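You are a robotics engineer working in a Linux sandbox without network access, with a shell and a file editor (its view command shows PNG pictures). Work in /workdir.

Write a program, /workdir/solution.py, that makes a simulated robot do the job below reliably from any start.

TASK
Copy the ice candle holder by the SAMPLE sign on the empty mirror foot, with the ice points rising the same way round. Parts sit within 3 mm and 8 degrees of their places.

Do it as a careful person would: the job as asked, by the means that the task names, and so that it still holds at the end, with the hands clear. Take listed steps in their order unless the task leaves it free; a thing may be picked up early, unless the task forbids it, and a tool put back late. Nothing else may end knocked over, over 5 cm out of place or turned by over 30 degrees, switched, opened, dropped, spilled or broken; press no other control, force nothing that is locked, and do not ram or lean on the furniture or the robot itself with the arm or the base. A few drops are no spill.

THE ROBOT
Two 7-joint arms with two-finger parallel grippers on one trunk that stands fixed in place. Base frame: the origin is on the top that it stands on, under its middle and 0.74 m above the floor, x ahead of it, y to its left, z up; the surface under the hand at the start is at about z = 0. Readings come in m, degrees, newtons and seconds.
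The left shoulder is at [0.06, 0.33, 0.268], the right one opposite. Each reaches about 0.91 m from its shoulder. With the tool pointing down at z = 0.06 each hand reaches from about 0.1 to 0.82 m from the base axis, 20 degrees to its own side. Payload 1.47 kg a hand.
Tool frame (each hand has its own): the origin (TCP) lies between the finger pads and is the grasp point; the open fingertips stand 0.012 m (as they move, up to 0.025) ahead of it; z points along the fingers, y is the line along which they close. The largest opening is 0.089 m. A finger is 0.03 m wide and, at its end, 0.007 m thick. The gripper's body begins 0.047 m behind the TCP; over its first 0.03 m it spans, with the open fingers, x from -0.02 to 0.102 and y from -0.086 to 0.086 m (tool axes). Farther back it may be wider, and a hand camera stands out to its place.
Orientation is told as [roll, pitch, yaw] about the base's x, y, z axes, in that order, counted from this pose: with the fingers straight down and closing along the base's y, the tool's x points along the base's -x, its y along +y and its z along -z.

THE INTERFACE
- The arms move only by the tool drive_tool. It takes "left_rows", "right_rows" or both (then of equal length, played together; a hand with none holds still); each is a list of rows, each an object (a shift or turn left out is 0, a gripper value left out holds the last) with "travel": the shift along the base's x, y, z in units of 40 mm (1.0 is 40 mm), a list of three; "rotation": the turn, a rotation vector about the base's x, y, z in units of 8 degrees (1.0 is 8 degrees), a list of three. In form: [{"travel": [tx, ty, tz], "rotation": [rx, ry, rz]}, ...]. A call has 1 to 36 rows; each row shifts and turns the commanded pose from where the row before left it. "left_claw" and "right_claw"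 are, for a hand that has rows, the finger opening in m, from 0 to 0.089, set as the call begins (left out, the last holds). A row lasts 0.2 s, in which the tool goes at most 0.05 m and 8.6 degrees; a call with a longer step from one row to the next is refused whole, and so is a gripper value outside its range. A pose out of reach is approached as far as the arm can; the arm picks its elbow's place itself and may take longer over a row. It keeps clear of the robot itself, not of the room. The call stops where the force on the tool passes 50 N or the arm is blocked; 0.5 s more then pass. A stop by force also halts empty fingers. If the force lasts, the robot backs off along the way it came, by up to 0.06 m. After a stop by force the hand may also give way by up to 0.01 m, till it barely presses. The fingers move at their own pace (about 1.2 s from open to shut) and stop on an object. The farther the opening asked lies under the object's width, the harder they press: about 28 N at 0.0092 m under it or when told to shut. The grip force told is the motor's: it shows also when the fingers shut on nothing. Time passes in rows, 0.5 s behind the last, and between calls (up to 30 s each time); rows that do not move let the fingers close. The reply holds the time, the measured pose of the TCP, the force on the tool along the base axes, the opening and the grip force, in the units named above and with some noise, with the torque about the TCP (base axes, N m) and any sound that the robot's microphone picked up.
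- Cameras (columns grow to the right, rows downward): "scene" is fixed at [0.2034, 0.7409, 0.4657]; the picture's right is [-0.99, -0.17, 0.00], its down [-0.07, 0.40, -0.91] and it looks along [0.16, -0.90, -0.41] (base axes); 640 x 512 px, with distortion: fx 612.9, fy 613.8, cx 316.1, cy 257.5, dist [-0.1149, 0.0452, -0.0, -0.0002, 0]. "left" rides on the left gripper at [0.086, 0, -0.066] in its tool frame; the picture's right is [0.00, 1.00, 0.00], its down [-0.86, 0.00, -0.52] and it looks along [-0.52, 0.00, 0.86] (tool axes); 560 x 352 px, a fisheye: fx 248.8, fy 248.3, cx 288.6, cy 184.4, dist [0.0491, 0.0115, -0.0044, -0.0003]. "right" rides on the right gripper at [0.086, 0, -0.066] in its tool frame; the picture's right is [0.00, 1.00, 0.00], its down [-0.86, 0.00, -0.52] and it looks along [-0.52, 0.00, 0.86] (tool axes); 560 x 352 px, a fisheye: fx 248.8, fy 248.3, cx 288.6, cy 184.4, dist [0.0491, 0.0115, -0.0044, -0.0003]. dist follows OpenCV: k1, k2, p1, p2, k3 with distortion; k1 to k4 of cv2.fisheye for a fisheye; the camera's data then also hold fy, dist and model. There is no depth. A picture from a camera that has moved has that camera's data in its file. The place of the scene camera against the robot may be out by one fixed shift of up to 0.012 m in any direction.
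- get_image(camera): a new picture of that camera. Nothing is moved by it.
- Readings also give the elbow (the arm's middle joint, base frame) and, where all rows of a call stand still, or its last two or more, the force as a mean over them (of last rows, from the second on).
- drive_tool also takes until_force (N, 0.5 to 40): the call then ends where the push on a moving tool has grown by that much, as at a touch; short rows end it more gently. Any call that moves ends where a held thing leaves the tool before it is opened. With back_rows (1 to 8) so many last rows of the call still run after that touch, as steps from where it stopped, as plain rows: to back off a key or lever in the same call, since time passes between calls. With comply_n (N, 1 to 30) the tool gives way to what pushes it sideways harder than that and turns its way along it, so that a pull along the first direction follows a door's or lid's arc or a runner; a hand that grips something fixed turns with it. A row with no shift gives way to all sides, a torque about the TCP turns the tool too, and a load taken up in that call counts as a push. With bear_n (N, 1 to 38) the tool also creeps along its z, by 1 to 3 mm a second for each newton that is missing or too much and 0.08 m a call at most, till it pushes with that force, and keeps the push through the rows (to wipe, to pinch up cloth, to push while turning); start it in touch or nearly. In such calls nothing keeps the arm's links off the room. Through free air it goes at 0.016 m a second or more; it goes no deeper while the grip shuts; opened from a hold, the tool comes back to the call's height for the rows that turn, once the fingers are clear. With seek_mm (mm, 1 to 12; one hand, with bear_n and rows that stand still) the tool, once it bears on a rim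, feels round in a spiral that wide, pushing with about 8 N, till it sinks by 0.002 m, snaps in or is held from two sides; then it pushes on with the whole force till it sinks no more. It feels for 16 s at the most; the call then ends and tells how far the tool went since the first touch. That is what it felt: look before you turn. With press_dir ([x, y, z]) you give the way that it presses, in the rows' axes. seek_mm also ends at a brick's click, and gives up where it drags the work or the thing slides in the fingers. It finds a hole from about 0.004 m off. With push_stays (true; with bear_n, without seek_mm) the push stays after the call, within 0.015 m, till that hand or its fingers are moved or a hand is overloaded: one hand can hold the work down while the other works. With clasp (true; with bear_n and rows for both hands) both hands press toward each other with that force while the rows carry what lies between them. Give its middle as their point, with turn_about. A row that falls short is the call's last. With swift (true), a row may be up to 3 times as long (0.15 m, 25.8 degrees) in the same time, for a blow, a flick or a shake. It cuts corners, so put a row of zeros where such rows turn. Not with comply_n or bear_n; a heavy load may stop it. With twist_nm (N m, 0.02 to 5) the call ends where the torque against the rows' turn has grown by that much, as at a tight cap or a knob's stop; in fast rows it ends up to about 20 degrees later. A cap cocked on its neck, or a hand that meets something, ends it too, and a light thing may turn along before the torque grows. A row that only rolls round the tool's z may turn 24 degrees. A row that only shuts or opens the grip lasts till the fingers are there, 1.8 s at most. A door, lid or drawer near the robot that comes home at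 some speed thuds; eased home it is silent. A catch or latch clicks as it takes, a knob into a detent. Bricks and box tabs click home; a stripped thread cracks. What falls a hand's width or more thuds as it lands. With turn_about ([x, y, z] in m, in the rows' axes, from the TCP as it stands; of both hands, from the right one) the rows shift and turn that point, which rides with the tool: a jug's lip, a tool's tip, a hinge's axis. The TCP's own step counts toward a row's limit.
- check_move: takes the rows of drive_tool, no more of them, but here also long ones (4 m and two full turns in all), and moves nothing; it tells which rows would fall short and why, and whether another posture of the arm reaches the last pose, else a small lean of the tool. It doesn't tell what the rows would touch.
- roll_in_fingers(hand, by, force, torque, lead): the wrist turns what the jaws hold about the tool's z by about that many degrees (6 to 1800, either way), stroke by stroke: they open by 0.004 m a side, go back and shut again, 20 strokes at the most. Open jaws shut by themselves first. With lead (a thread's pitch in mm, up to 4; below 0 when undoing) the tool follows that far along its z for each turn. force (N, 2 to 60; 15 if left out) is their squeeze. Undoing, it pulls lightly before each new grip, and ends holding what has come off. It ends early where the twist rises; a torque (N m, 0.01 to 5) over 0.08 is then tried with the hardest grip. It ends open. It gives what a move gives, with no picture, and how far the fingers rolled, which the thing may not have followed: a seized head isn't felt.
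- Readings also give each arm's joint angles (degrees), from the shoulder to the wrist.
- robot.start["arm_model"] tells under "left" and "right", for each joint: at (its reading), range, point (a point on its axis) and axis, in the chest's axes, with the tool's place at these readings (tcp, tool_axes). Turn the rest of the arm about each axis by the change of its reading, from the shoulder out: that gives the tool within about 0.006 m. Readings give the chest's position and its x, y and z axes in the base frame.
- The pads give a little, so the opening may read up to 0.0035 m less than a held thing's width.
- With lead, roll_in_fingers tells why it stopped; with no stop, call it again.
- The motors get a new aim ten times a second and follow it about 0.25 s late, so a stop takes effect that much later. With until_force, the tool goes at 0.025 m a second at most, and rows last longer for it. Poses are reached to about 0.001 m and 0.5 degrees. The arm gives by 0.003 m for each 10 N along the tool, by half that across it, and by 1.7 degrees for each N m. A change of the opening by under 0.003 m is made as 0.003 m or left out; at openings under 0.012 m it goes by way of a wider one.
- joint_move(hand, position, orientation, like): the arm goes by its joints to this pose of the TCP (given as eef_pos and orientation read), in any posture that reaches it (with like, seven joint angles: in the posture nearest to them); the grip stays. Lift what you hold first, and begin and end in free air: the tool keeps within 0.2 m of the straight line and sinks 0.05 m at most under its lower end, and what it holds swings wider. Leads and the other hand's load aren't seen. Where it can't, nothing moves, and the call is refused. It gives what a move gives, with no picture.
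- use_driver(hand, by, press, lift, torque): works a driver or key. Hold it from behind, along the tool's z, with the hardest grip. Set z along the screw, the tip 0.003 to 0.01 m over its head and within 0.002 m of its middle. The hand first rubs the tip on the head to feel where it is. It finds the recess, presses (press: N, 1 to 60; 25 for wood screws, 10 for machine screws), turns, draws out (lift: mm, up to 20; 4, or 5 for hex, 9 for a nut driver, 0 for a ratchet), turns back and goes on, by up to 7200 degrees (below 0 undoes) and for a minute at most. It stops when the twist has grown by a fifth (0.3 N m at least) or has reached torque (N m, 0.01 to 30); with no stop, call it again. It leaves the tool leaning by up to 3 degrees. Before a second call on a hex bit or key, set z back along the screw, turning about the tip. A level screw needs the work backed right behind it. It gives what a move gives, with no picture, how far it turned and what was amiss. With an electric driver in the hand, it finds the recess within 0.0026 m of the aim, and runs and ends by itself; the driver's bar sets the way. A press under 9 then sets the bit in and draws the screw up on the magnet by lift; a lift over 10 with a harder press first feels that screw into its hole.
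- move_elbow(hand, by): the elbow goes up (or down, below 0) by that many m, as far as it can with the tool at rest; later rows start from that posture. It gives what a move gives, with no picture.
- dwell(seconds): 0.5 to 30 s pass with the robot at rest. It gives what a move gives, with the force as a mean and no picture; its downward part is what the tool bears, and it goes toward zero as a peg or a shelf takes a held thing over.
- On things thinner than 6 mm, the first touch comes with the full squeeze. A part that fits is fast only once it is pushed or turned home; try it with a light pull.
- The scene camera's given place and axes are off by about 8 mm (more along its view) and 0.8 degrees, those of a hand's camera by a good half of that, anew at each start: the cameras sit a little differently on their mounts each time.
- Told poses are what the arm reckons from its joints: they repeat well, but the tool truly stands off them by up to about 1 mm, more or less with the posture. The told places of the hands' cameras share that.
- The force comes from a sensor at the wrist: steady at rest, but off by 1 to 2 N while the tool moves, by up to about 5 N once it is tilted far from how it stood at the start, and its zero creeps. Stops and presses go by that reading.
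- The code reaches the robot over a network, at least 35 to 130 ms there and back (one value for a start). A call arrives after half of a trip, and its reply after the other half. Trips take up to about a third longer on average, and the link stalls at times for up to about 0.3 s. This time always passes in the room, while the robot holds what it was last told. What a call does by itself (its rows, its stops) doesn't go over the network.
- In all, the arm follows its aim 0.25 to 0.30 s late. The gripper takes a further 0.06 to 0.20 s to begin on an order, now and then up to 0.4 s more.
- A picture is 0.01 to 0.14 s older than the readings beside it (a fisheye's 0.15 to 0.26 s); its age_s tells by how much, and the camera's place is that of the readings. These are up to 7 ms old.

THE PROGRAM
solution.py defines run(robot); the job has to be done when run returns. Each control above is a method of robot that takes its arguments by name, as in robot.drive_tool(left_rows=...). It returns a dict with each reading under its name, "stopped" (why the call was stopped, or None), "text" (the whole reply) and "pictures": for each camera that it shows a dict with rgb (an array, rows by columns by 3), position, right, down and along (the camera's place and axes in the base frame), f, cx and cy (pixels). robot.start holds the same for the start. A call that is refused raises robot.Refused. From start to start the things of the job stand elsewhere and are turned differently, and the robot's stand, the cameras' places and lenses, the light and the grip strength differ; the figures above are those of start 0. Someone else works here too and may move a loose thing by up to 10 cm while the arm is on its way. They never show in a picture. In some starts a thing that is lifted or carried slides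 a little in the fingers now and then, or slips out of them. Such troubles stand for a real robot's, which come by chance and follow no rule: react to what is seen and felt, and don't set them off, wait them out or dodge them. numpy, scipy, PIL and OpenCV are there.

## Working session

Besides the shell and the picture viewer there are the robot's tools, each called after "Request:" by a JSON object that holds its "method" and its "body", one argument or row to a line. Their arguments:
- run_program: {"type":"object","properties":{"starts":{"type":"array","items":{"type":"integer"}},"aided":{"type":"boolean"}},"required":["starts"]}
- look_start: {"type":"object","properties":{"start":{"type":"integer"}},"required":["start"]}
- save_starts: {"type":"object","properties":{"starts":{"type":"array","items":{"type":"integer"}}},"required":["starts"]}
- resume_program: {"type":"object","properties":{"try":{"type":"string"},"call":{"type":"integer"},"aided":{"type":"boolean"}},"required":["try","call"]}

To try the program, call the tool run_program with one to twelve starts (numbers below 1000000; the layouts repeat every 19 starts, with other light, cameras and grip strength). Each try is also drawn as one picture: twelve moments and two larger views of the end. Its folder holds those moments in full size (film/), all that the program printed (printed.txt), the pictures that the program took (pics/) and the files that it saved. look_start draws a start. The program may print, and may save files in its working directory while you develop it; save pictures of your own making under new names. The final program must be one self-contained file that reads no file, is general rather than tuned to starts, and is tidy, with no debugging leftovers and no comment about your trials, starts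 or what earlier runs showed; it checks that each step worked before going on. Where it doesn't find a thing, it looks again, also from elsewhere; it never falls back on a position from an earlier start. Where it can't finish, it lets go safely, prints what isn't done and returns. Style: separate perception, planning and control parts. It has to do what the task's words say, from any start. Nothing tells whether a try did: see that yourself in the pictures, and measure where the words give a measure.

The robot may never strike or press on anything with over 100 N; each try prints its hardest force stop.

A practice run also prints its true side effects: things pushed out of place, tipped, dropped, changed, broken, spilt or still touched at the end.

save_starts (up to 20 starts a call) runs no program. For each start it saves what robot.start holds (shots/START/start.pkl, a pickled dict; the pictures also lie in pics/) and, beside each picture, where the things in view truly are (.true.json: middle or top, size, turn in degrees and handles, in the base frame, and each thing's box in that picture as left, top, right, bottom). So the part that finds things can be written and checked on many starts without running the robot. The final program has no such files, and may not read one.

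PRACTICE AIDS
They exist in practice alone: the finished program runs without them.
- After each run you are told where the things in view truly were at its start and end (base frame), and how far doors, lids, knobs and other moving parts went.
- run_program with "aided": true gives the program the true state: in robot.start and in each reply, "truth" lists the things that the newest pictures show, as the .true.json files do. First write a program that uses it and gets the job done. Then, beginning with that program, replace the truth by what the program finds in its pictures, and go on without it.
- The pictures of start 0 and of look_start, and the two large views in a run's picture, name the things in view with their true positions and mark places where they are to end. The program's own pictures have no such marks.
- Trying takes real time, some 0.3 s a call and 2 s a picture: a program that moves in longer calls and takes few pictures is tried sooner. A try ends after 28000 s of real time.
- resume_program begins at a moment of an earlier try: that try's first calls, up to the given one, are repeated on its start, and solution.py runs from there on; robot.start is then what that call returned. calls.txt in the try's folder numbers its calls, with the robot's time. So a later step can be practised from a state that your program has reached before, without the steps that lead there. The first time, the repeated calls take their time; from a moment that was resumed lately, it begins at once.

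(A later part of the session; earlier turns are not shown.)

```bash
cd /workdir && sed -n 420,900p src/20_perception.py
```

```text
def lying_tilt(shape):
    return np.pi / 2 - np.arctan2(shape.radius - shape.radii[0], shape.heights[shape.radii.argmax()] + 1e-9)


def resting_poses(thing):
    """The ways in which a thing can rest: on its bottom, on its side (level, if its thin end is propped) or its top."""
    tilts = np.unique(np.round([lying_tilt(thing.shape), np.pi / 2], 3))
    turns = [np.eye(3)] + [turn(yaw * Z) @ turn(tilt * Y) for yaw, tilt in product(np.arange(24) * 15 * DEG, tilts)]
    if not thing.is_point:
        turns.append(turn(np.pi * Y))
    return [on_ground(thing.shape, rotation) for rotation in turns]


def guess_poses(hull, thing, places, count=7):
    """The resting poses over the given places at which a thing fills the carved room best."""
    shape, random = thing.shape, np.random.default_rng(0)
    reach = shape.radius + 0.012
    cloud = random.uniform([-reach, -reach, -0.012], [reach, reach, shape.length + 0.012], (4000, 3))
    depth = shape.depth(cloud, filled=True)
    inner, shell = cloud[depth > 0.001][:80], cloud[(depth < -0.004) & (depth > -0.011)][:120]
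    guesses = []
    for pose in resting_poses(thing):
        around = to_world(pose, shell)
        inside, around = places[:, None] + to_world(pose, inner), places[:, None] + around[around[:, 2] > 0.002]
        score = (hull.read(thing.colour, inside) ** 2).mean(1) - (hull.read(thing.colour, around) ** 2).mean(1)
        if thing.colour == "candle":
            score *= ramp(hull.read("purple", inside).mean(1), 0.03, 0.15)
        guesses += [(score[i], shifted(pose, places[i])) for i in np.argsort(-score)[:40] if score[i] > 0.15]
    chosen = []
    for _, pose in sorted(guesses, key=lambda guess: -guess[0]):
        if all(np.linalg.norm(to_world(pose, shape.centre) - to_world(other, shape.centre)) > 0.02
               or pose[:3, 2] @ other[:3, 2] < 0.3 for other in chosen):
            chosen.append(pose)
            if len(chosen) == count:
                break
    return chosen


STANDING = np.array([0.003, 0.003, 0, 0, 0, 0.3])
ANY_WAY = np.array([0.002, 0.002, 0.003, 0.08, 0.08, 0.1])
LEAST_MERIT = 0.65
GOOD_MERIT = 0.9
SURE_MERIT = 3.0


def stands(pose, within=4 * DEG):
    """Whether a body stands on either end."""
    return abs(pose[2, 2]) > np.cos(within)


def fit_resting(thing, pose, views, screens=()):
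    """Fit a resting part by its edges; one that stands keeps its height and stays upright."""
    frame = pose_of(to_world(pose, thing.shape.centre), pose[:3, :3])
    leeway = (0.002, 0.002, 0.0002, 0, 0, 0.2) if stands(pose) else (0.002, 0.002, 0.002, 0.05, 0.05, 0.1)
    return fit_edges(thing.shape, pose, views, leeway, frame, screens)


def right_end_up(thing, pose, views):
    """The pose, for a tea light turned end for end if need be: its bottom is purple and its top is not."""
    def purple_bottom(each):
        face = to_world(each, circle(LIGHT_RADIUS / 2, 0, 8))
        return sum(max(unit(each[:3, 3] - view.eye) @ each[:3, 2], 0)
                   * view.sees(face) @ (sample(view.masks["purple"], view.project(face)) - 0.5) for view in views)

    return max(pose, pose @ thing.shape.flip, key=purple_bottom) if thing.colour == "candle" else pose


def shows_purple_wall(pose, views):
    """Whether the wall of a tea light shows in this pose."""
    wall = to_world(pose, circle(LIGHT_RADIUS, LIGHT_BODY - 0.003, 24))
    return vote(views, wall, ["purple"])[0]["purple"].mean() > 0.25


def settle_guess(thing, guess, views):
    """The merit of a rough pose, and the thing in it once refined; upright unless a lean fits better."""
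    views = nearest_views(views, to_world(guess, thing.shape.centre), 7)
    pose, score = climb(thing, guess, views, STANDING if stands(guess) else ANY_WAY)
    if stands(guess):
        leaning, leaning_score = climb(thing, pose, views, ANY_WAY * [1, 1, 1, 2, 2, 1])
        if leaning_score > score + 0.12 and not stands(leaning, 8 * DEG):
            pose, score = leaning, leaning_score
    fit = fit_resting(thing, right_end_up(thing, pose, views), views)
    note("option", replace(thing, pose=fit.pose), score, fit.agreement)
    return score + fit.agreement, replace(thing, pose=fit.pose)


def tumble(thing, views):
    """Try all ways in which a thing may lean near its pose: the best merit, and the thing in that pose."""
    shape, views = thing.shape, nearest_views(views, thing.centre, 7)
    centre = to_world(climb(thing, thing.pose, views, np.repeat([0.005, 0.7], 3), rounds=12)[0], shape.centre)
    turns = [turn(yaw * Z) @ turn(tilt * Y) for tilt in np.arange(20, 170, 20) * DEG
             for yaw in np.linspace(0, 2 * np.pi, round(18 * np.sin(tilt)), False)]
    poses = pose_of(centre, turns) @ pose_of(-shape.centre)
    for reaches in ((6, 4, 3), (4, 3, 2, 2)):
        fits = [fit_edges(shape, pose, views, np.repeat([0.003, 0.1], 3), pose_of(centre), (), reaches)
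                for pose in poses]
        poses = np.array([fit.pose for fit in fits])
        merits = outline_scores(thing, poses, views) + [fit.agreement for fit in fits]
        poses = poses[np.argsort(-merits)[:4]]
    return merits.max(), replace(thing, pose=right_end_up(thing, poses[0], views))


def overlap(thing, other):
    """Whether the axis of one thing runs through the other."""
    if thing.pose is None or other.pose is None or flat_distance(thing.centre, other.centre) > 0.12:
        return False
    axis = to_world(thing.pose, np.linspace(0.003, thing.shape.length - 0.003, 20)[:, None] * Z)
    return other.shape.depth(to_local(other.pose, axis)).max() > 0


def shows_none(view, points, mask):
    """Whether a view has a good sight of the points and shows something else there."""
    seen = view.sees(points)
    return seen.mean() > 0.8 and sample(mask, view.project(points[seen])).mean() < 0.25


class Scene:
    """All that is known of the things on the table."""

    def __init__(self, columns):
        self.columns = columns
        self.points = [Thing(f"{round(1000 * length)} mm {colour} ice point", point_shape(length), colour,
                             seat_depth=SOCKET_TOP - MIRROR_TOP)
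                       for length, colour in zip(POINT_LENGTHS, POINT_COLOURS)]
        cup_seat = pose_of((TUBE_TOP - PEG_LENGTH) * Z)
        self.cup = Thing("candle cup", cup_shape(), "clear", seat=cup_seat, seat_depth=PEG_LENGTH)
        self.light = Thing("tea light", light_shape(), "candle", seat=shifted(cup_seat, BOWL_FLOOR * Z),
                           seat_depth=CUP_HEIGHT - BOWL_FLOOR)
        self.parts = [*self.points, self.cup, self.light]
        self.foot = Thing("mirror foot", foot_shape(), "clear")
        self.board = self.sample = self.sign = self.stand = None
        self.racks, self.sample_parts = [], []

    @property
    def seated(self):
        return [part for part in self.parts if part.seated]

    def off_robot(self, points):
        return np.all([flat_distance(points, column) > COLUMN_RADIUS + 0.008 for column in self.columns], axis=0)

    def ground(self, points):
        """The height of the table or the board under the points."""
        return BOARD_TOP * self.board.covers(points)

    def update(self, views):
        """Find everything anew in views from all round the table."""
        self.board = calibrate(views, find_board(views))
        self.find_feet(Hull(views))
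        for view in views:
            view.discount_mirror(self.foot.pose)
        hull = Hull(views)
        self.find_blocks(hull)
        self.find_parts(hull)

    def find_feet(self, hull):
        """Find the sample and the foot to build on, and give each point its socket."""
        discs = find_discs(hull, self.off_robot(GRID[:, :, 0]))
        if self.sample is not None:
            discs.sort(key=lambda disc: -flat_distance(disc, self.sample[:3, 3]))
        centre, sample_centre = discs
        views = nearest_views(hull.views, centre, 8)
        fit = fit_foot(self.foot, upright(centre), views, any_yaw=True)
        note("survey foot", fit.agreement)
        if fit.agreement < 0.1:
            raise Trouble("the sockets of the foot are not to be made out")
        bearing, way = read_sample(hull, sample_centre, self.points)
        self.sample = upright(sample_centre, bearing)
        standing = [point for point in self.points if point.seated]
        wanted = yaw_of(self.foot.pose) if standing else bearing
        poses = np.array([fit.pose @ upright((0, 0, 0), k * SIXTH) for k in range(6)])
        merit = np.array([0.2 * (abs(wrap(yaw_of(pose) - wanted)) <= SIXTH / 2) for pose in poses])
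        merit += sum(outline_scores(point, poses @ point.seat, views) for point in standing)
        self.move_foot(poses[merit.argmax()])
        if not standing:
            for rank, point in enumerate(self.points):
                point.seat = socket_pose(way * rank)
        self.sample_parts = [Thing("sample", part.shape, part.colour, self.sample @ part.seat)
                             for part in self.parts] + [Thing("sample", self.foot.shape, "clear", self.sample)]

    def find_blocks(self, hull):
        """Find the two racks, the cup's stand and the sign."""
        cells = GRID[:, :, 0]
        to_sample = flat_distance(cells, self.sample[:3, 3])
        free = self.board.covers(cells, -0.008)
        free &= np.minimum(flat_distance(cells, self.foot.centre), to_sample) > FOOT_RADIUS + CELL
        blocks = []
        for size in (RACK_SIZE, RACK_SIZE, STAND_SIZE):
            wood = hull.share["wood"][:, :, layer(BOARD_TOP + size[2])]
            blocks.append(match_block(ramp(wood, 0.5, 0.9) * free, size))
            if blocks[-1]:
                free &= ~blocks[-1].covers(cells, CELL)
        self.racks, self.stand = [rack for rack in blocks[:2] if rack], blocks[2]
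        white = ramp(hull.share["clear"][:, :, layer(BOARD_TOP + 0.002)], 0.6, 0.95)
        self.sign = match_block(white * (free & (to_sample < 0.2)), SIGN_SIZE)

    def resting_places(self, hull, thing):
        """Spots on the ground, on a rack or on the foot over which something unexplained shows."""
        cells = GRID[:, :, 0]
        name, least = ("purple", 0.2) if thing is self.light else (thing.colour, 0.6)
        likely = (hull.share[name][:, :, :layer(0.06)] > least).sum(2) >= 2
        likely &= self.off_robot(cells) & (flat_distance(cells, self.sample[:3, 3]) > FOOT_RADIUS)
        if self.sign:
            likely &= ~self.sign.covers(cells, CELL)
        places = cells[likely]
        places[:, 2] = self.ground(places)
        places[flat_distance(places, self.foot.centre) < FOOT_RADIUS, 2] = BOARD_TOP + SOCKET_TOP
        for point in self.points:
            places[flat_distance(places, self.seat_pose(point)[:3, 3]) < 0.004, 2] = BOARD_TOP + MIRROR_TOP
        for rack in self.racks:
            places[rack.covers(places), 2] = BOARD_TOP + RACK_SIZE[2]
            for pocket in to_world(rack.pose, np.outer(RACK_POCKETS, X)):
                places[flat_distance(places, pocket) < 0.011, 2] = BOARD_TOP + RACK_FLOOR
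        if self.stand:
            places[self.stand.covers(places), 2] = BOARD_TOP + STAND_SIZE[2]
            if thing is self.cup:
                places[flat_distance(places, self.stand.pose[:3, 3]) < 0.008, 2] -= PEG_LENGTH
        return places

    def sightings(self, hull, part):
        """Where a part may be: in its seat, somewhere else or out of sight; each with its merit."""
        in_seat = replace(part, pose=self.seat_pose(part), seated=True)
        merit = self.seat_merit(part, nearest_views(hull.views, in_seat.centre, 7))
        if merit and part.seated:
            return [(SURE_MERIT, in_seat), (0, replace(part, pose=None))]
        loose = replace(part, pose=None, seated=False)
        guesses = guess_poses(hull, loose, self.resting_places(hull, part))
        found = [settle_guess(loose, guess, hull.views) for guess in guesses]
        if not part.is_point and all(each < GOOD_MERIT for each, _ in found):
            found += [tumble(seen, hull.views) for _, seen in found if self.board.covers(seen.centre)]
        return found + [(max(merit, LEAST_MERIT) + 0.3, in_seat) if merit or part.seated else (LEAST_MERIT, loose)]

    def find_parts(self, hull):
        """Of all sets of sightings in which no two parts overlap, take the one of most merit."""
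        sets = [(0.0, [])]
        for part in self.parts:
            sightings = self.sightings(hull, part)
            sets = [(total + merit, chosen + [seen]) for total, chosen in sets for merit, seen in sightings
                    if not any(overlap(seen, other) for other in chosen + self.sample_parts)]
            sets = sorted(sets, key=lambda each: -each[0])[:60]
        for part, seen in zip(self.parts, sets[0][1]):
            part.pose, part.seated = seen.pose, seen.seated

    def watch(self, view):
        """Make sure that the things in sight are still where they were."""
        things = [(thing.name, thing.surface[::5], view.masks["solid"])
                  for thing in (*self.parts, self.foot, self.sample_parts[-1]) if thing.pose is not None]
        things += [("rack, stand or sign", block.surface[::5], 1 - view.masks["board"]) for block in self.blocks]
        for name, points, mask in things:
            if np.linalg.norm(points[0] - view.eye) < 0.4 and shows_none(view, points, mask):
                raise Trouble(f"the {name} is no longer where it was")

    def follow_foot(self, views, load=()):
        """Refine the foot's pose from close views, if they show enough of it."""
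        fit = fit_foot(self.foot, self.foot.pose, views, [*self.others(), *load])
        note("foot", (fit.pose - self.foot.pose)[:3, 3] * 1000, yaw_of(inverse(self.foot.pose) @ fit.pose) / DEG, fit.agreement, fit.pieces_seen)
        if fit.pieces_seen < 15:
            return
        if fit.agreement < 0.2:
            raise Trouble("the mirror foot is no longer where it was")
        self.move_foot(fit.pose)

    def seat_merit(self, part, views):
        """How well views from several sides show a part in its seat; zero if they do not."""
        seat = self.seat_pose(part)
        if part is self.light and not shows_purple_wall(seat, views):
            return 0.0
        screens = [other for other in self.seated if other is not part]
        fit = fit_edges(part.shape, seat, views, (0.001, 0.001, 0.002, 0.02, 0.02, 0.03), None, screens)
        off = to_world(fit.pose, part.shape.centre) - to_world(seat, part.shape.centre)
        merit = fit.agreement + outline_scores(part, fit.pose[None], views)[0]
        note("seated?", part, merit, off * 1000, tilt_of(fit.pose) / DEG)
        in_place = np.all(np.abs(off) < (0.003, 0.003, 0.005)) and tilt_of(fit.pose) < 8 * DEG
        return merit if in_place and merit > (0.6 if part.is_point else 0.4) else 0.0

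    def seat_pose(self, part):
        return self.foot.pose @ part.seat

    def move_foot(self, pose):
        self.foot.pose = pose
        for part in self.seated:
            part.pose = self.seat_pose(part)

    @property
    def blocks(self):
        return [block for block in (*self.racks, self.stand, self.sign) if block]

    def others(self, *without):
        return [part for part in self.parts + self.sample_parts if part not in without and part.pose is not None]

    def obstacles(self, *without):
        """Points on all surfaces above the ground, the named parts aside."""
        clouds = [thing.surface for thing in (*self.others(*without), self.foot, *self.blocks)]
        corners = self.board.top_corners
        return np.vstack(clouds + [np.linspace(a, b, 200) for a, b in zip(corners, np.roll(corners, 1, 0))])


def locate_closely(part, views, screens):
    """A resting part's pose from close views, turned about its axis as nearly as before as its shape allows."""
    pose, score = climb(part, part.pose, views, STANDING if stands(part.pose) else ANY_WAY / 2)
    starts = [pose @ upright((0, 0, 0), yaw) for yaw in (np.arange(4) * 15 * DEG if part.is_point else [0])]
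    fit = max((fit_resting(part, start, views, screens) for start in starts), key=lambda fit: fit.agreement)
    note("close", score, fit.agreement, replace(part, pose=fit.pose), "up", fit.pose[2, :3])
    if score < 0.2 or fit.agreement < 0.25:
        raise Trouble(f"the {part.name} is no longer where it was")
    if stands(fit.pose):
        fit = fit_resting(part, fit.pose, views[-1:], screens)
    spin = yaw_of(inverse(part.pose) @ fit.pose)
    return fit.pose @ upright((0, 0, 0), wrap(spin, SIXTH) * part.is_point - spin)


def fit_in_hand(shape, held, view, reaches=(2, 2)):
    """Refine a pose in the tool frame; its merit comes first and is told mostly by the edges that a slip would move."""
    frame = view.tool @ pad_frame(view.opening)
    pose = fit_edges(shape, view.tool @ held, [view], (0.0004, 0.001, 0.0004, 0.005, 0.01, 0.005), frame, (), reaches).pose
    points, found, normal, weight = sight_edges(view, shape, pose, 2, ())
    miss = ((view.project(to_world(pose, points)) - found) * normal).sum(1)
    share = 0.15 + normal[:, 1] ** 2
    return np.sum(share * ramp(weight, 0, 0.15) * np.exp(-miss ** 2)) / (share.sum() + 1), inverse(view.tool) @ pose


def locate_in_hand(part, held, view):
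    """A part's pose in the tool frame; between the pads it can only slide down along them and pivot."""
    down = -view.tool[2, :3] * [1, 0, 1]
    changes = [[*(slide * down), 0, pivot, 0] for slide in np.arange(-0.002, 0.019, 0.002)
               for pivot in np.arange(-18, 19, 3) * DEG]
    rough = [fit_in_hand(part.shape, start, view, (3,)) for start in nudged(held, changes, pad_frame(view.opening))]
    kept = fit_in_hand(part.shape, held, view)
    fits = [fit_in_hand(part.shape, start, view) for _, start in sorted(rough, key=lambda fit: -fit[0])[:8]]
    merit, now = max([kept, *fits], key=lambda fit: fit[0] + 0.12 * (fit is kept))
    note("in hand", (now - held)[:3, 3] * 1000, turn_vector(now[:3, :3] @ held[:3, :3].T) / DEG, kept[0], max(f[0] for f in fits), view.opening, replace(part, pose=view.tool @ now))
    return now
```

```bash
cd /workdir && cat src/30_planning.py
```

```text
# ======================================================================================
# Planning
# ======================================================================================

CLEAR_HEIGHT = 0.137
PAD_HALF = 0.015
RELEASE_GAP = 0.008
CAMERA_PLACE = np.array([0.086, 0, -0.066])
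WORK_AREA = (0.66, 0.58)


def split_turn(tool):
    """A tool's orientation as a yaw and the lean (a rotation vector) that follows it."""
    lean = turn_between(-Z, tool[:3, 2])
    yaw = yaw_of(turn(-lean) @ tool[:3, :3] @ TOOL_DOWN)
    return yaw, turn(-yaw * Z) @ lean


def tool_pose(position, yaw, lean=(0, 0, 0)):
    return pose_of(position, turn(yaw * Z) @ turn(lean) @ TOOL_DOWN)


class Reach:
    """Paths for one arm: round its own column, and the way round that its wrist can wind."""

    def __init__(self, shoulder, side):
        self.column, self.height, self.side = np.array([*shoulder[:2], 0]), shoulder[2], side

    def coordinates(self, tool, near=np.pi):
        """Bearing, radius, height, winding of the wrist (its range is 0 to 2 pi) and lean."""
        x, y, z = tool[:3, 3] - self.column
        yaw, lean = split_turn(tool)
        bearing = np.arctan2(y, x)
        return np.r_[bearing, np.hypot(x, y), z, near + wrap(self.side * (yaw - bearing) - near), lean]

    def tool(self, coordinates):
        bearing, radius, height, winding = coordinates[:4]
        position = self.column + [radius * np.cos(bearing), radius * np.sin(bearing), height]
        return tool_pose(position, bearing + self.side * winding, coordinates[4:])

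    def path(self, start, wrist, waypoints, stride, sweep):
        """Poses through the waypoints, at most a stride and a sweep apart."""
        poses, here = [start], self.coordinates(start, wrist + np.pi)
        for waypoint in waypoints:
            there = self.coordinates(waypoint, here[3])
            if abs(there[3] - here[3]) > 25 * DEG:
                there = self.coordinates(waypoint)
            probe = np.array([self.tool(each) for each in np.linspace(here, there, 9)])
            longest = np.linalg.norm(np.diff(probe[:, :3, 3], axis=0), axis=1).max()
            turns = Rotation.from_matrix(probe[:, :3, :3])
            count = int(8.1 * max(longest / stride, (turns[1:] * turns[:-1].inv()).magnitude().max() / sweep)) + 1
            poses += [self.tool(each) for each in np.linspace(here, there, count + 1)[1:]]
            here = there
        return poses

    def posture(self, tool):
        """With the elbow up: the wrist's place, its distance from the shoulder, its bend and its winding."""
        wrist = hub = to_world(tool, -WRIST_BACK * Z)
        for _ in range(3):
            arm = wrist - self.column - self.height * Z
            span, outward = np.linalg.norm(arm), unit((hub - self.column) * [1, 1, 0])
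            cosine = (FOREARM ** 2 + span ** 2 - UPPER_ARM ** 2) / (2 * FOREARM * span)
            pitch = np.arctan2(arm[2], arm @ outward) - np.arccos(min(cosine, 1)) - FOREARM_KINK
            across = unit((np.cos(pitch) * outward + np.sin(pitch) * Z) @ tool[:3, :2])
            wrist = hub - WRIST_OFFSET * tool[:3, :2] @ across
        bend = tool[:3, 2] @ (np.sin(pitch) * outward - np.cos(pitch) * Z)
        return wrist, span, bend, np.arctan2(across[1], across[0])

    def strain(self, tool, room):
        """A cost for poses near the ends of the arm's range, or in which it comes near the robot or the things."""
        wrist, span, bend, winding = self.posture(tool)
        if room.tree.query(wrist, distance_upper_bound=WRIST_RADIUS)[0] < WRIST_RADIUS or wrist[2] < WRIST_RADIUS:
            return np.inf
        if not in_work_area(tool):
            return np.inf
        body = np.vstack([wrist, to_world(tool, [-0.1 * Z, -WRIST_BACK * Z, CAMERA_PLACE])])
        crowding = min(flat_distance(body, column).min() for column in room.scene.columns)
        return (span + 3 * ramp(span, 0.54, 0.65) + 3 * ramp(-bend, -0.35, 0.1) + 4 * ramp(-crowding, -0.2, -0.1) ** 2
                + ramp(abs(winding), 100 * DEG, 175 * DEG) ** 2 * (2 + 4 * ramp(-span, -0.3, -0.18))
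                + np.interp(-self.side * body[2, 1], (0.03, 0.12, 0.6), (0, 0.5, 8)))


def hand_corners(opening):
    picks = np.array(list(product((0, 1), repeat=3)))
    return hand_boxes(opening)[:, picks, np.arange(3)].reshape(-1, 3)


def fingertip_corners(opening):
    return hand_corners(opening)[:16]


def in_work_area(tool, corners=hand_corners(WIDEST)):
    """Whether the whole hand is over the near part of the table, away from the walls round it."""
    return np.all(np.abs(to_world(tool, corners)[:, :2]) < WORK_AREA)


def box_distance(points, boxes):
    """The least signed distance from any of the points to any of the boxes."""
    least = np.inf
    for low, high in boxes:
        excess = np.maximum(low - points, points - high)
        outside = np.sqrt((np.maximum(excess, 0) ** 2).sum(1))
        least = min(least, np.where(outside > 0, outside, excess.max(1)).min(initial=np.inf))
    return least


class Room:
    """The free space round the things, the named parts aside."""

    AMPLE = 0.012

    def __init__(self, scene, *without):
        self.scene = scene
        self.cloud = scene.obstacles(*without)
        self.tree = cKDTree(self.cloud)

    def clearance(self, tool, opening):
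        """The gap between the hand and the things (AMPLE at most); below zero if it meets the ground."""
        boxes, corners = hand_boxes(opening), to_world(tool, hand_corners(opening))
        above = corners[:, 2] - self.scene.ground(corners)
        if above.min() < 0.001 or above[8 * FINGER_BOXES:].min() < 0.008:
            return -1.0
        if not self.scene.off_robot(corners[corners[:, 2] < 0.1]).all():
            return -1.0
        points = to_local(tool, self.cloud[self.cloud[:, 2] > corners[:, 2].min() - self.AMPLE])
        low, high = boxes.min((0, 1)) - self.AMPLE, boxes.max((0, 1)) + self.AMPLE
        points = points[np.all((points > low) & (points < high), axis=1)]
        fingers = box_distance(points[np.abs(points[:, 0]) < 0.03], boxes[:FINGER_BOXES])
        body = box_distance(points[points[:, 2] < -0.03], boxes[FINGER_BOXES:])
        return min(fingers, body - 0.004, self.AMPLE)

    def free_spots(self, near, count=4):
        """Level places with room round them, to set a part down on that comes from near by."""
        spots = GRID[::3, ::3, 0].reshape(-1, 3).copy()
        spots = spots[(spots[:, 0] > 0.24) & (spots[:, 0] < 0.54) & (np.abs(spots[:, 1]) < 0.32)]
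        board = self.scene.board
        spots = spots[(board.covers(spots, -0.03) | ~board.covers(spots, 0.04)) & (flat_distance(spots, near) > 0.04)]
        spots[:, 2] = self.scene.ground(spots)
        room = cKDTree(self.cloud[self.cloud[:, 2] > BOARD_TOP + 0.001, :2]).query(spots[:, :2])[0]
        merit = np.minimum(room, 0.06) + 0.015 * board.covers(spots) - 0.04 * flat_distance(spots, near)
        merit[room < 0.03] = -np.inf
        for column in self.scene.columns:
            merit[flat_distance(spots, column) < 0.25] = -np.inf
        chosen = []
        while len(chosen) < count and np.isfinite(merit.max()):
            chosen.append(spots[merit.argmax()])
            merit[flat_distance(spots, chosen[-1]) < 0.08] = -np.inf
        return chosen


def tightness(clearance):
    return 4 * (1 - clearance / Room.AMPLE) ** 3


def raised(tool, opening, load=None):
    """The pose straight above this one in which the hand and its load clear everything."""
    points = hand_corners(opening) if load is None else np.vstack([hand_corners(opening), load])
    return shifted(tool, max(CLEAR_HEIGHT - to_world(tool, points)[:, 2].min(), 0) * Z)


def survey_poses(side, attempt):
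    """Tool poses from which one hand's camera sees its half of the table; others at each attempt."""
    lookouts = ((0.22, 0.12, 10), (0.20, 0.03, 80), (0.38, 0.0, 90), (0.34, 0.25, 110),
                (0.32, 0.14, 180), (0.52, 0.14, 190), (0.38, 0.37, 240))
    shift = np.array([0.015, 0.02, -0.012]) * (attempt % 3)
    return [tool_pose(([x, y, 0.3] + shift) * [1, side, 1], side * (yaw + 8 * (attempt % 4)) * DEG, 15 * DEG * Y)
            @ pose_of(-CAMERA_PLACE) for x, y, yaw in lookouts]


def inspection_poses(centre, reach):
    """Tool poses from which the camera sees the holder from three sides."""
    bearing = reach.coordinates(pose_of(centre, TOOL_DOWN))[0]
    return [tool_pose([*centre[:2], 0.165], bearing + winding * DEG) @ pose_of(0.02 * X) for winding in (60, 180, 300)]


def side_views(point, tool):
    """Tool poses near this one from which the camera sees a point from another direction."""
    level = tool_pose(point * [1, 1, 0], split_turn(tool)[0])
    poses = sorted((level @ pose_of([-0.04, sideways, 0]) for sideways in (0.06, -0.06)), key=lambda p: abs(p[1, 3]))
    poses += [tool @ pose_of([0, sideways, -0.1]) for sideways in (0.05, -0.05, 0)]
    return [raised(pose, WIDEST) for pose in poses]


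def showing_poses(room, reach, tool, load):
    """Poses level with this one, best first, in which the camera sees the load before bare ground."""
    rays = unit(load[::5] - CAMERA_PLACE) @ tool[:3, :3].T

    def cost(pose):
        behind = cKDTree(unit(room.cloud[::3] - to_world(pose, CAMERA_PLACE)))
        clutter = np.mean(behind.query(rays, distance_upper_bound=0.07)[0] < 0.07)
        over_sample = flat_distance(pose[:3, 3], room.scene.sample[:3, 3]) < 0.1
        return 3 * clutter + over_sample + 2 * flat_distance(pose[:3, 3], tool[:3, 3]) + 0.5 * reach.strain(pose, room)

    poses = [shifted(tool, (x, y, 0)) for x, y in product(np.arange(-5, 6) * 0.03, repeat=2)]
    costs = np.array([cost(pose) for pose in poses])
    return [poses[i] for i in np.argsort(costs)[:12:3] if np.isfinite(costs[i])]


def is_upright(part):
    return tilt_of(part.pose) < 40 * DEG


def is_lying(part):
    return 40 * DEG <= tilt_of(part.pose) < 150 * DEG


@dataclass
class Grasp:
    """The tool's pose in the part's frame, the width held and the opening before."""
    pose: np.ndarray
    width: float
    opening: float
    cost: float

    @property
    def lowest(self):
        """How near the fingers come to the plane of the part's bottom."""
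        return to_world(self.pose, fingertip_corners(self.width))[:, 2].min()


def held_length(shape, pose, width):
    """The length over which the pads touch a part."""
    heights = shape.grip_heights(0.0005)
    x, _, z = to_local(pose, heights[2 * shape.radius_at(heights) > width - 0.001, None] * Z).T
    return 0.0005 * np.sum((np.abs(x) < PAD_HALF) & (z < finger_reach(width)) & (z > finger_reach(width) - 0.04))


def grips_from_above(part):
    """Ways to take a part that stands on either end: across its flats, the hand leaning along the pads."""
    shape, (low, high) = part.shape, part.shape.bands[0]
    width = POINT_WIDTH if part.is_point else 2 * shape.radius
    yaws = (np.arange(6) + 0.5) * SIXTH if part.is_point else np.arange(24) * 15 * DEG
    if part.is_point:
        leans, depths, slide = (0, 15, -15, 30, -30, 45, -45), (0.022, 0.017, 0.013), 0.009
    elif is_upright(part):
        leans, depths, slide = (0, 20, -20), (0.013,) if low > 0 else (0.009, 0.013), 0.009
    else:
        leans, depths, slide = (-20, -30, 35, 45, 55), (0.006, 0.008, 0.010), -0.018
    frame = pose_of() if is_upright(part) else shape.flip
    for yaw, lean, depth in product(yaws, np.array(leans) * DEG, depths):
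        pose = frame @ tool_pose((high - depth) * Z, yaw, lean * Y)
        cost = abs(lean) * (2.5 if part.is_point else 8) * is_upright(part)
        yield pose @ pose_of([-slide * np.sin(lean), 0, -finger_reach(width)]), width, cost


def grips_from_the_side(part, scene):
    """Ways to take a lying part: pads level, the hand leaning along it, fingertips well below its axis."""
    shape, axis = part.shape, part.pose[:3, 2]
    level = np.cross(Z, axis) @ part.pose[:3, :3]
    roll = np.arctan2(level[1], level[0]) - np.pi / 2
    if part.is_point:
        roll -= wrap(roll, SIXTH / 2)
    across_flats = part.is_point and abs(wrap(roll + np.pi / 2, SIXTH)) < DEG
    for yaw, lean, height in product((roll, roll + np.pi), np.arange(-180, 180, 10) * DEG, shape.grip_heights(0.005)):
        radius = shape.radius_at(height)
        width = POINT_WIDTH if across_flats else 2 * radius
        tool = part.pose @ tool_pose(height * Z, yaw, lean * Y) @ pose_of(-finger_reach(width) * Z)
        if tool[2, 2] > -0.45:
            continue
        tips = to_world(tool, fingertip_corners(width + 0.008))
        up = unit(np.cross(axis, tool[:3, 1]))
        for sink in (0.9,) if part.is_point else (0.9, 0.6, 0.35):
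            floor = np.maximum(scene.ground(tips), to_world(part.pose, height * Z)[2] - sink * radius)
            lift = up / up[2] * (0.0015 - (tips[:, 2] - floor).min())
            yield inverse(part.pose) @ shifted(tool, lift), width, 2 * (0.9 - sink)


def find_grasps(part, room):
    """All grasps with which the open hand fits round the part where it is."""
    grasps = []
    for pose, width, cost in grips_from_the_side(part, room.scene) if is_lying(part) else grips_from_above(part):
        length = held_length(part.shape, pose, width)
        if length < (0.009 if part.is_point else 0.006):
            continue
        boxes = np.vstack([hand_boxes(width + 0.006)[:PAD_BOXES], hand_boxes(width)[PAD_BOXES:]])
        if box_distance(to_local(pose, part.shape.surface), boxes) < 0.002:
            continue
        cost += 80 * max(0.02 - length, 0) + 2 * (1 + (part.pose @ pose)[2, 2])
        choices = []
        for gap, penalty in ((0.018, 0), (0.010, 0.4), (0.005, 1.2)):
            clearance = room.clearance(part.pose @ pose, width + gap)
            if clearance > 0.0005:
                choices.append(Grasp(pose, width, width + gap, cost + penalty + tightness(clearance)))
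            if clearance > 0.008 or clearance < -0.007:
                break
        if choices:
            grasps.append(min(choices, key=lambda grasp: grasp.cost))
    return sorted(grasps, key=lambda grasp: grasp.cost)


def blockers(scene, part, find_ways):
    """The loose neighbours that leave fewer ways to get at a part, the worst first."""
    near = [other for other in scene.parts if other in scene.others(part) and not other.seated
            and flat_distance(other.centre, part.centre) < 0.15]
    most = len(find_ways(part, Room(scene, part, *near)))
    left = {other: len(find_ways(part, Room(scene, part, *set(near) - {other}))) for other in near}
    return sorted((other for other in near if left[other] < most), key=left.get)


SEAT, STAND, LAY = "seat", "stand", "lay"


@dataclass
class Transfer:
    """One part taken with one grasp to its seat, or to a free spot to stand or lie there."""
    part: Thing
    hand: str
    grasp: Grasp
    origin: np.ndarray
    goal: np.ndarray
    purpose: str
    cost: float

    @property
    def load(self):
        """Points on the held part, in the tool frame."""
        return to_local(self.grasp.pose, self.part.shape.surface)

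    def lifted(self, pose):
        """The tool's pose that holds the part high above this pose of it."""
        return raised(pose @ self.grasp.pose, self.grasp.width, self.load)

    def way_there(self):
        pick = self.origin @ self.grasp.pose
        return [raised(pick, WIDEST), pick]

    def way_on(self):
        return [self.lifted(self.origin), self.lifted(self.goal), self.goal @ self.grasp.pose]

    def way(self):
        return self.way_there() + self.way_on()

    def likeness(self):
        """Keys that transfers of a part share if they begin or end in a like posture, or have the same purpose."""
        ends = [(self.hand, end, *np.rint(tool[:2, 3] / 0.1), *np.rint(3 * tool[:2, 2]), *np.rint(tool[:2, 1]))
                for end, tool in enumerate((self.origin @ self.grasp.pose, self.goal @ self.grasp.pose))]
        return [(self.part.name, key) for key in (*ends, self.purpose)]


def goals_for(scene, part, grasp, purpose, spots):
    """The poses in which a part may be let go from this grasp."""
    if purpose == SEAT:
        if grasp.lowest < part.seat_depth + (-0.003 if part is scene.light else 0.002):
            return []
        count = 6 if part.is_point else 24
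        return [scene.seat_pose(part) @ upright((0, 0, 0), k * 2 * np.pi / count) for k in range(count)]
    if purpose == STAND:
        return [upright(spot, yaw) for spot in spots for yaw in np.arange(12) * 30 * DEG if grasp.lowest > 0.003]
    # A cup that stood on its rim is turned only so far that it sinks onto its peg.
    tilt = lying_tilt(part.shape) if part.is_point or tilt_of(part.pose) < 120 * DEG else 100 * DEG
    roll = np.pi / 2 - np.arctan2(grasp.pose[1, 1], grasp.pose[0, 1])
    roll += np.pi * (turn(roll * Z)[0] @ grasp.pose[:3, 2] < 0)
    roll -= wrap(roll, SIXTH) * part.is_point
    lying = on_ground(part.shape, turn(tilt * Y) @ turn(roll * Z))
    return [upright(spot, yaw) @ lying for spot in spots for yaw in np.arange(12) * 30 * DEG]


def cost_of_raising(room, part, reaches):
    """What it will cost to take a lying part with the hand leaning over its top, so as to stand it up."""
    yaw, place = np.arctan2(part.pose[1, 2], part.pose[0, 2]), part.centre + 0.022 * Z
    tools = (tool_pose(place, yaw, 60 * DEG * Y), tool_pose(place, yaw + np.pi, -30 * DEG * Y))
    return 4 + min(10, *(2 * tightness(room.clearance(tool, 2 * part.shape.radius + 0.01)) + reach.strain(tool, room)
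                         for tool in tools for reach in reaches.values()))


def key_of(values):
    return np.rint(values * 1000).astype(int).tobytes()


def plan_transfers(room, part, grasps, purpose, reaches):
    """Transfers that seat the part, stand it up or lay it elsewhere."""
    scene, spots = room.scene, room.free_spots(part.centre)
    transfers, known, later, used = [], {}, {}, 0
    for grasp in grasps:
        pick = part.pose @ grasp.pose
        at_pick = {hand: reach.strain(pick, room) for hand, reach in reaches.items()}
        drop = max(part.seat_depth + 0.002 - grasp.lowest, 0) * (purpose == SEAT)
        before = len(transfers)
        for goal in goals_for(scene, part, grasp, purpose, spots):
            place = shifted(goal @ grasp.pose, drop * Z)
            key = key_of(place)
            if key not in known:
                clearance = room.clearance(place, grasp.width + RELEASE_GAP)
                fits = clearance > (0.0015 if purpose == SEAT else 0.005)
                known[key] = {hand: tightness(clearance) + 2 * (1 + place[2, 2]) + reach.strain(place, room)
                              for hand, reach in reaches.items() if fits}
            axis = key_of(goal[:, 2:])
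            if purpose == LAY and axis not in later:
                later[axis] = cost_of_raising(room, replace(part, pose=goal), reaches)
            way = 2 * flat_distance(pick[:3, 3], place[:3, 3]) + 0.1 * (1 - pick[:3, 1] @ place[:3, 1])
            for hand, at_place in known[key].items():
                cost = grasp.cost + at_pick[hand] + at_place + way + later.get(axis, 0)
                if np.isfinite(cost):
                    transfers.append(Transfer(part, hand, grasp, part.pose, goal, purpose, cost))
        used += len(transfers) > before
        if used == 90:
            break
    return transfers


@dataclass
class Push:
    """The shut fingers set down beside a lying part, and the shift by which they then push it."""
    part: Thing
    start: np.ndarray
    shift: np.ndarray
    cost: float
    hand: str = None

    def way(self):
        return [raised(self.start, 0), self.start, shifted(self.start, self.shift)]

    def likeness(self):
        return [(self.part.name, self.hand, *np.rint(self.start[:2, 1])), (self.part.name, *np.rint(unit(self.shift)))]


def find_pushes(part, room):
    """Pushes that take a lying part away from the things that keep the fingers from it."""
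    if not is_lying(part):
        return []
    shape, surface = part.shape, part.surface
    waist = to_world(part.pose, np.mean(shape.bands[0]) * Z)
    near = room.cloud[flat_distance(room.cloud, part.centre) < 0.12]

    def cost_of(shift):
        passed = to_local(part.pose, near - np.linspace(0.1, 1, 10)[:, None, None] * shift)
        to_robot = min(flat_distance(waist + shift, column) for column in room.scene.columns)
        return (500 * shape.depth(passed, filled=True).max(initial=-0.002) + 20 * np.linalg.norm(shift)
                - 150 * min(room.tree.query(waist + shift)[0], shape.radius + 0.025) - 50 * min(to_robot, 0.25))

    shifts = np.vstack([circle(length, 0, 24) for length in (0.02, 0.035, 0.05)])
    costs, pushes = np.array([cost_of(shift) for shift in shifts]), []
    for i, quarter, lean, depth in product(np.argsort(costs)[:30], range(4), (0, 25 * DEG), (0.3, 0.7, 1.2)):
        way, level = unit(shifts[i]), surface[:, 2].max() - depth * shape.radius
        heading = upright([*waist[:2], level], np.arctan2(way[1], way[0]))
        start = heading @ pose_of(rotation=turn(lean * Y)) @ tool_pose(finger_reach(0) * Z, quarter * np.pi / 2)
        start = shifted(start, (level - to_world(start, fingertip_corners(0))[:, 2].min()) * Z)
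        while box_distance(to_local(start, surface), hand_boxes(0)[:PAD_BOXES]) < 0.003:
            start = shifted(start, -0.002 * way)
        shift = shifts[i] + 0.004 * way
        clearance = min(room.clearance(shifted(start, share * shift), 0) for share in (0, 0.5, 1))
        if clearance > -0.0005:
            cost = costs[i] + tightness(clearance) / 2 - 2 * depth + lean + 0.3 * (quarter % 2)
            pushes.append(Push(part, start, shift, cost))
    return pushes


def plan_pushes(room, part, reaches):
    pushes = [replace(push, hand=hand, cost=push.cost + reach.strain(push.start, room))
              for push in find_pushes(part, room) for hand, reach in reaches.items()]
    return [push for push in pushes if np.isfinite(push.cost)]


def next_try(touches, tool):
    """The sideways offset at which to try a seat next, given the offsets and heights of the misses so far.

    Distances are least sure along the camera's view, so the search begins and spreads that way; it goes on
    from the spot where the part slid deepest.
    """
    axes = turn(split_turn(tool)[0] * Z)
    spots = 0.0011 * np.array([(i + (j + 1) % 2 / 2, 0.87 * j, 0) for i, j in product(range(-5, 6), repeat=2)]) @ axes.T
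    centre = 0.0005 * axes[:, 0]
    if touches:
        offsets, heights = (np.array(values) for values in zip(*touches))
        spots = spots[cKDTree(offsets).query(spots)[0] > 0.0006]
        if np.ptp(heights) > 0.0007:
            centre += 1.3 * (offsets[heights.argmin()] - centre)
    return spots[np.linalg.norm((spots - centre) @ axes * [0.7, 1, 0] - 0.0001 * X, axis=1).argmin()]


def purposes_for(scene, part):
    """What may be done with a part, in groups, the best first. A cup is not stood up on its narrow peg."""
    if is_upright(part):
        return [[SEAT], [STAND]]
    return [[SEAT if part is scene.cup else STAND, LAY]]
```

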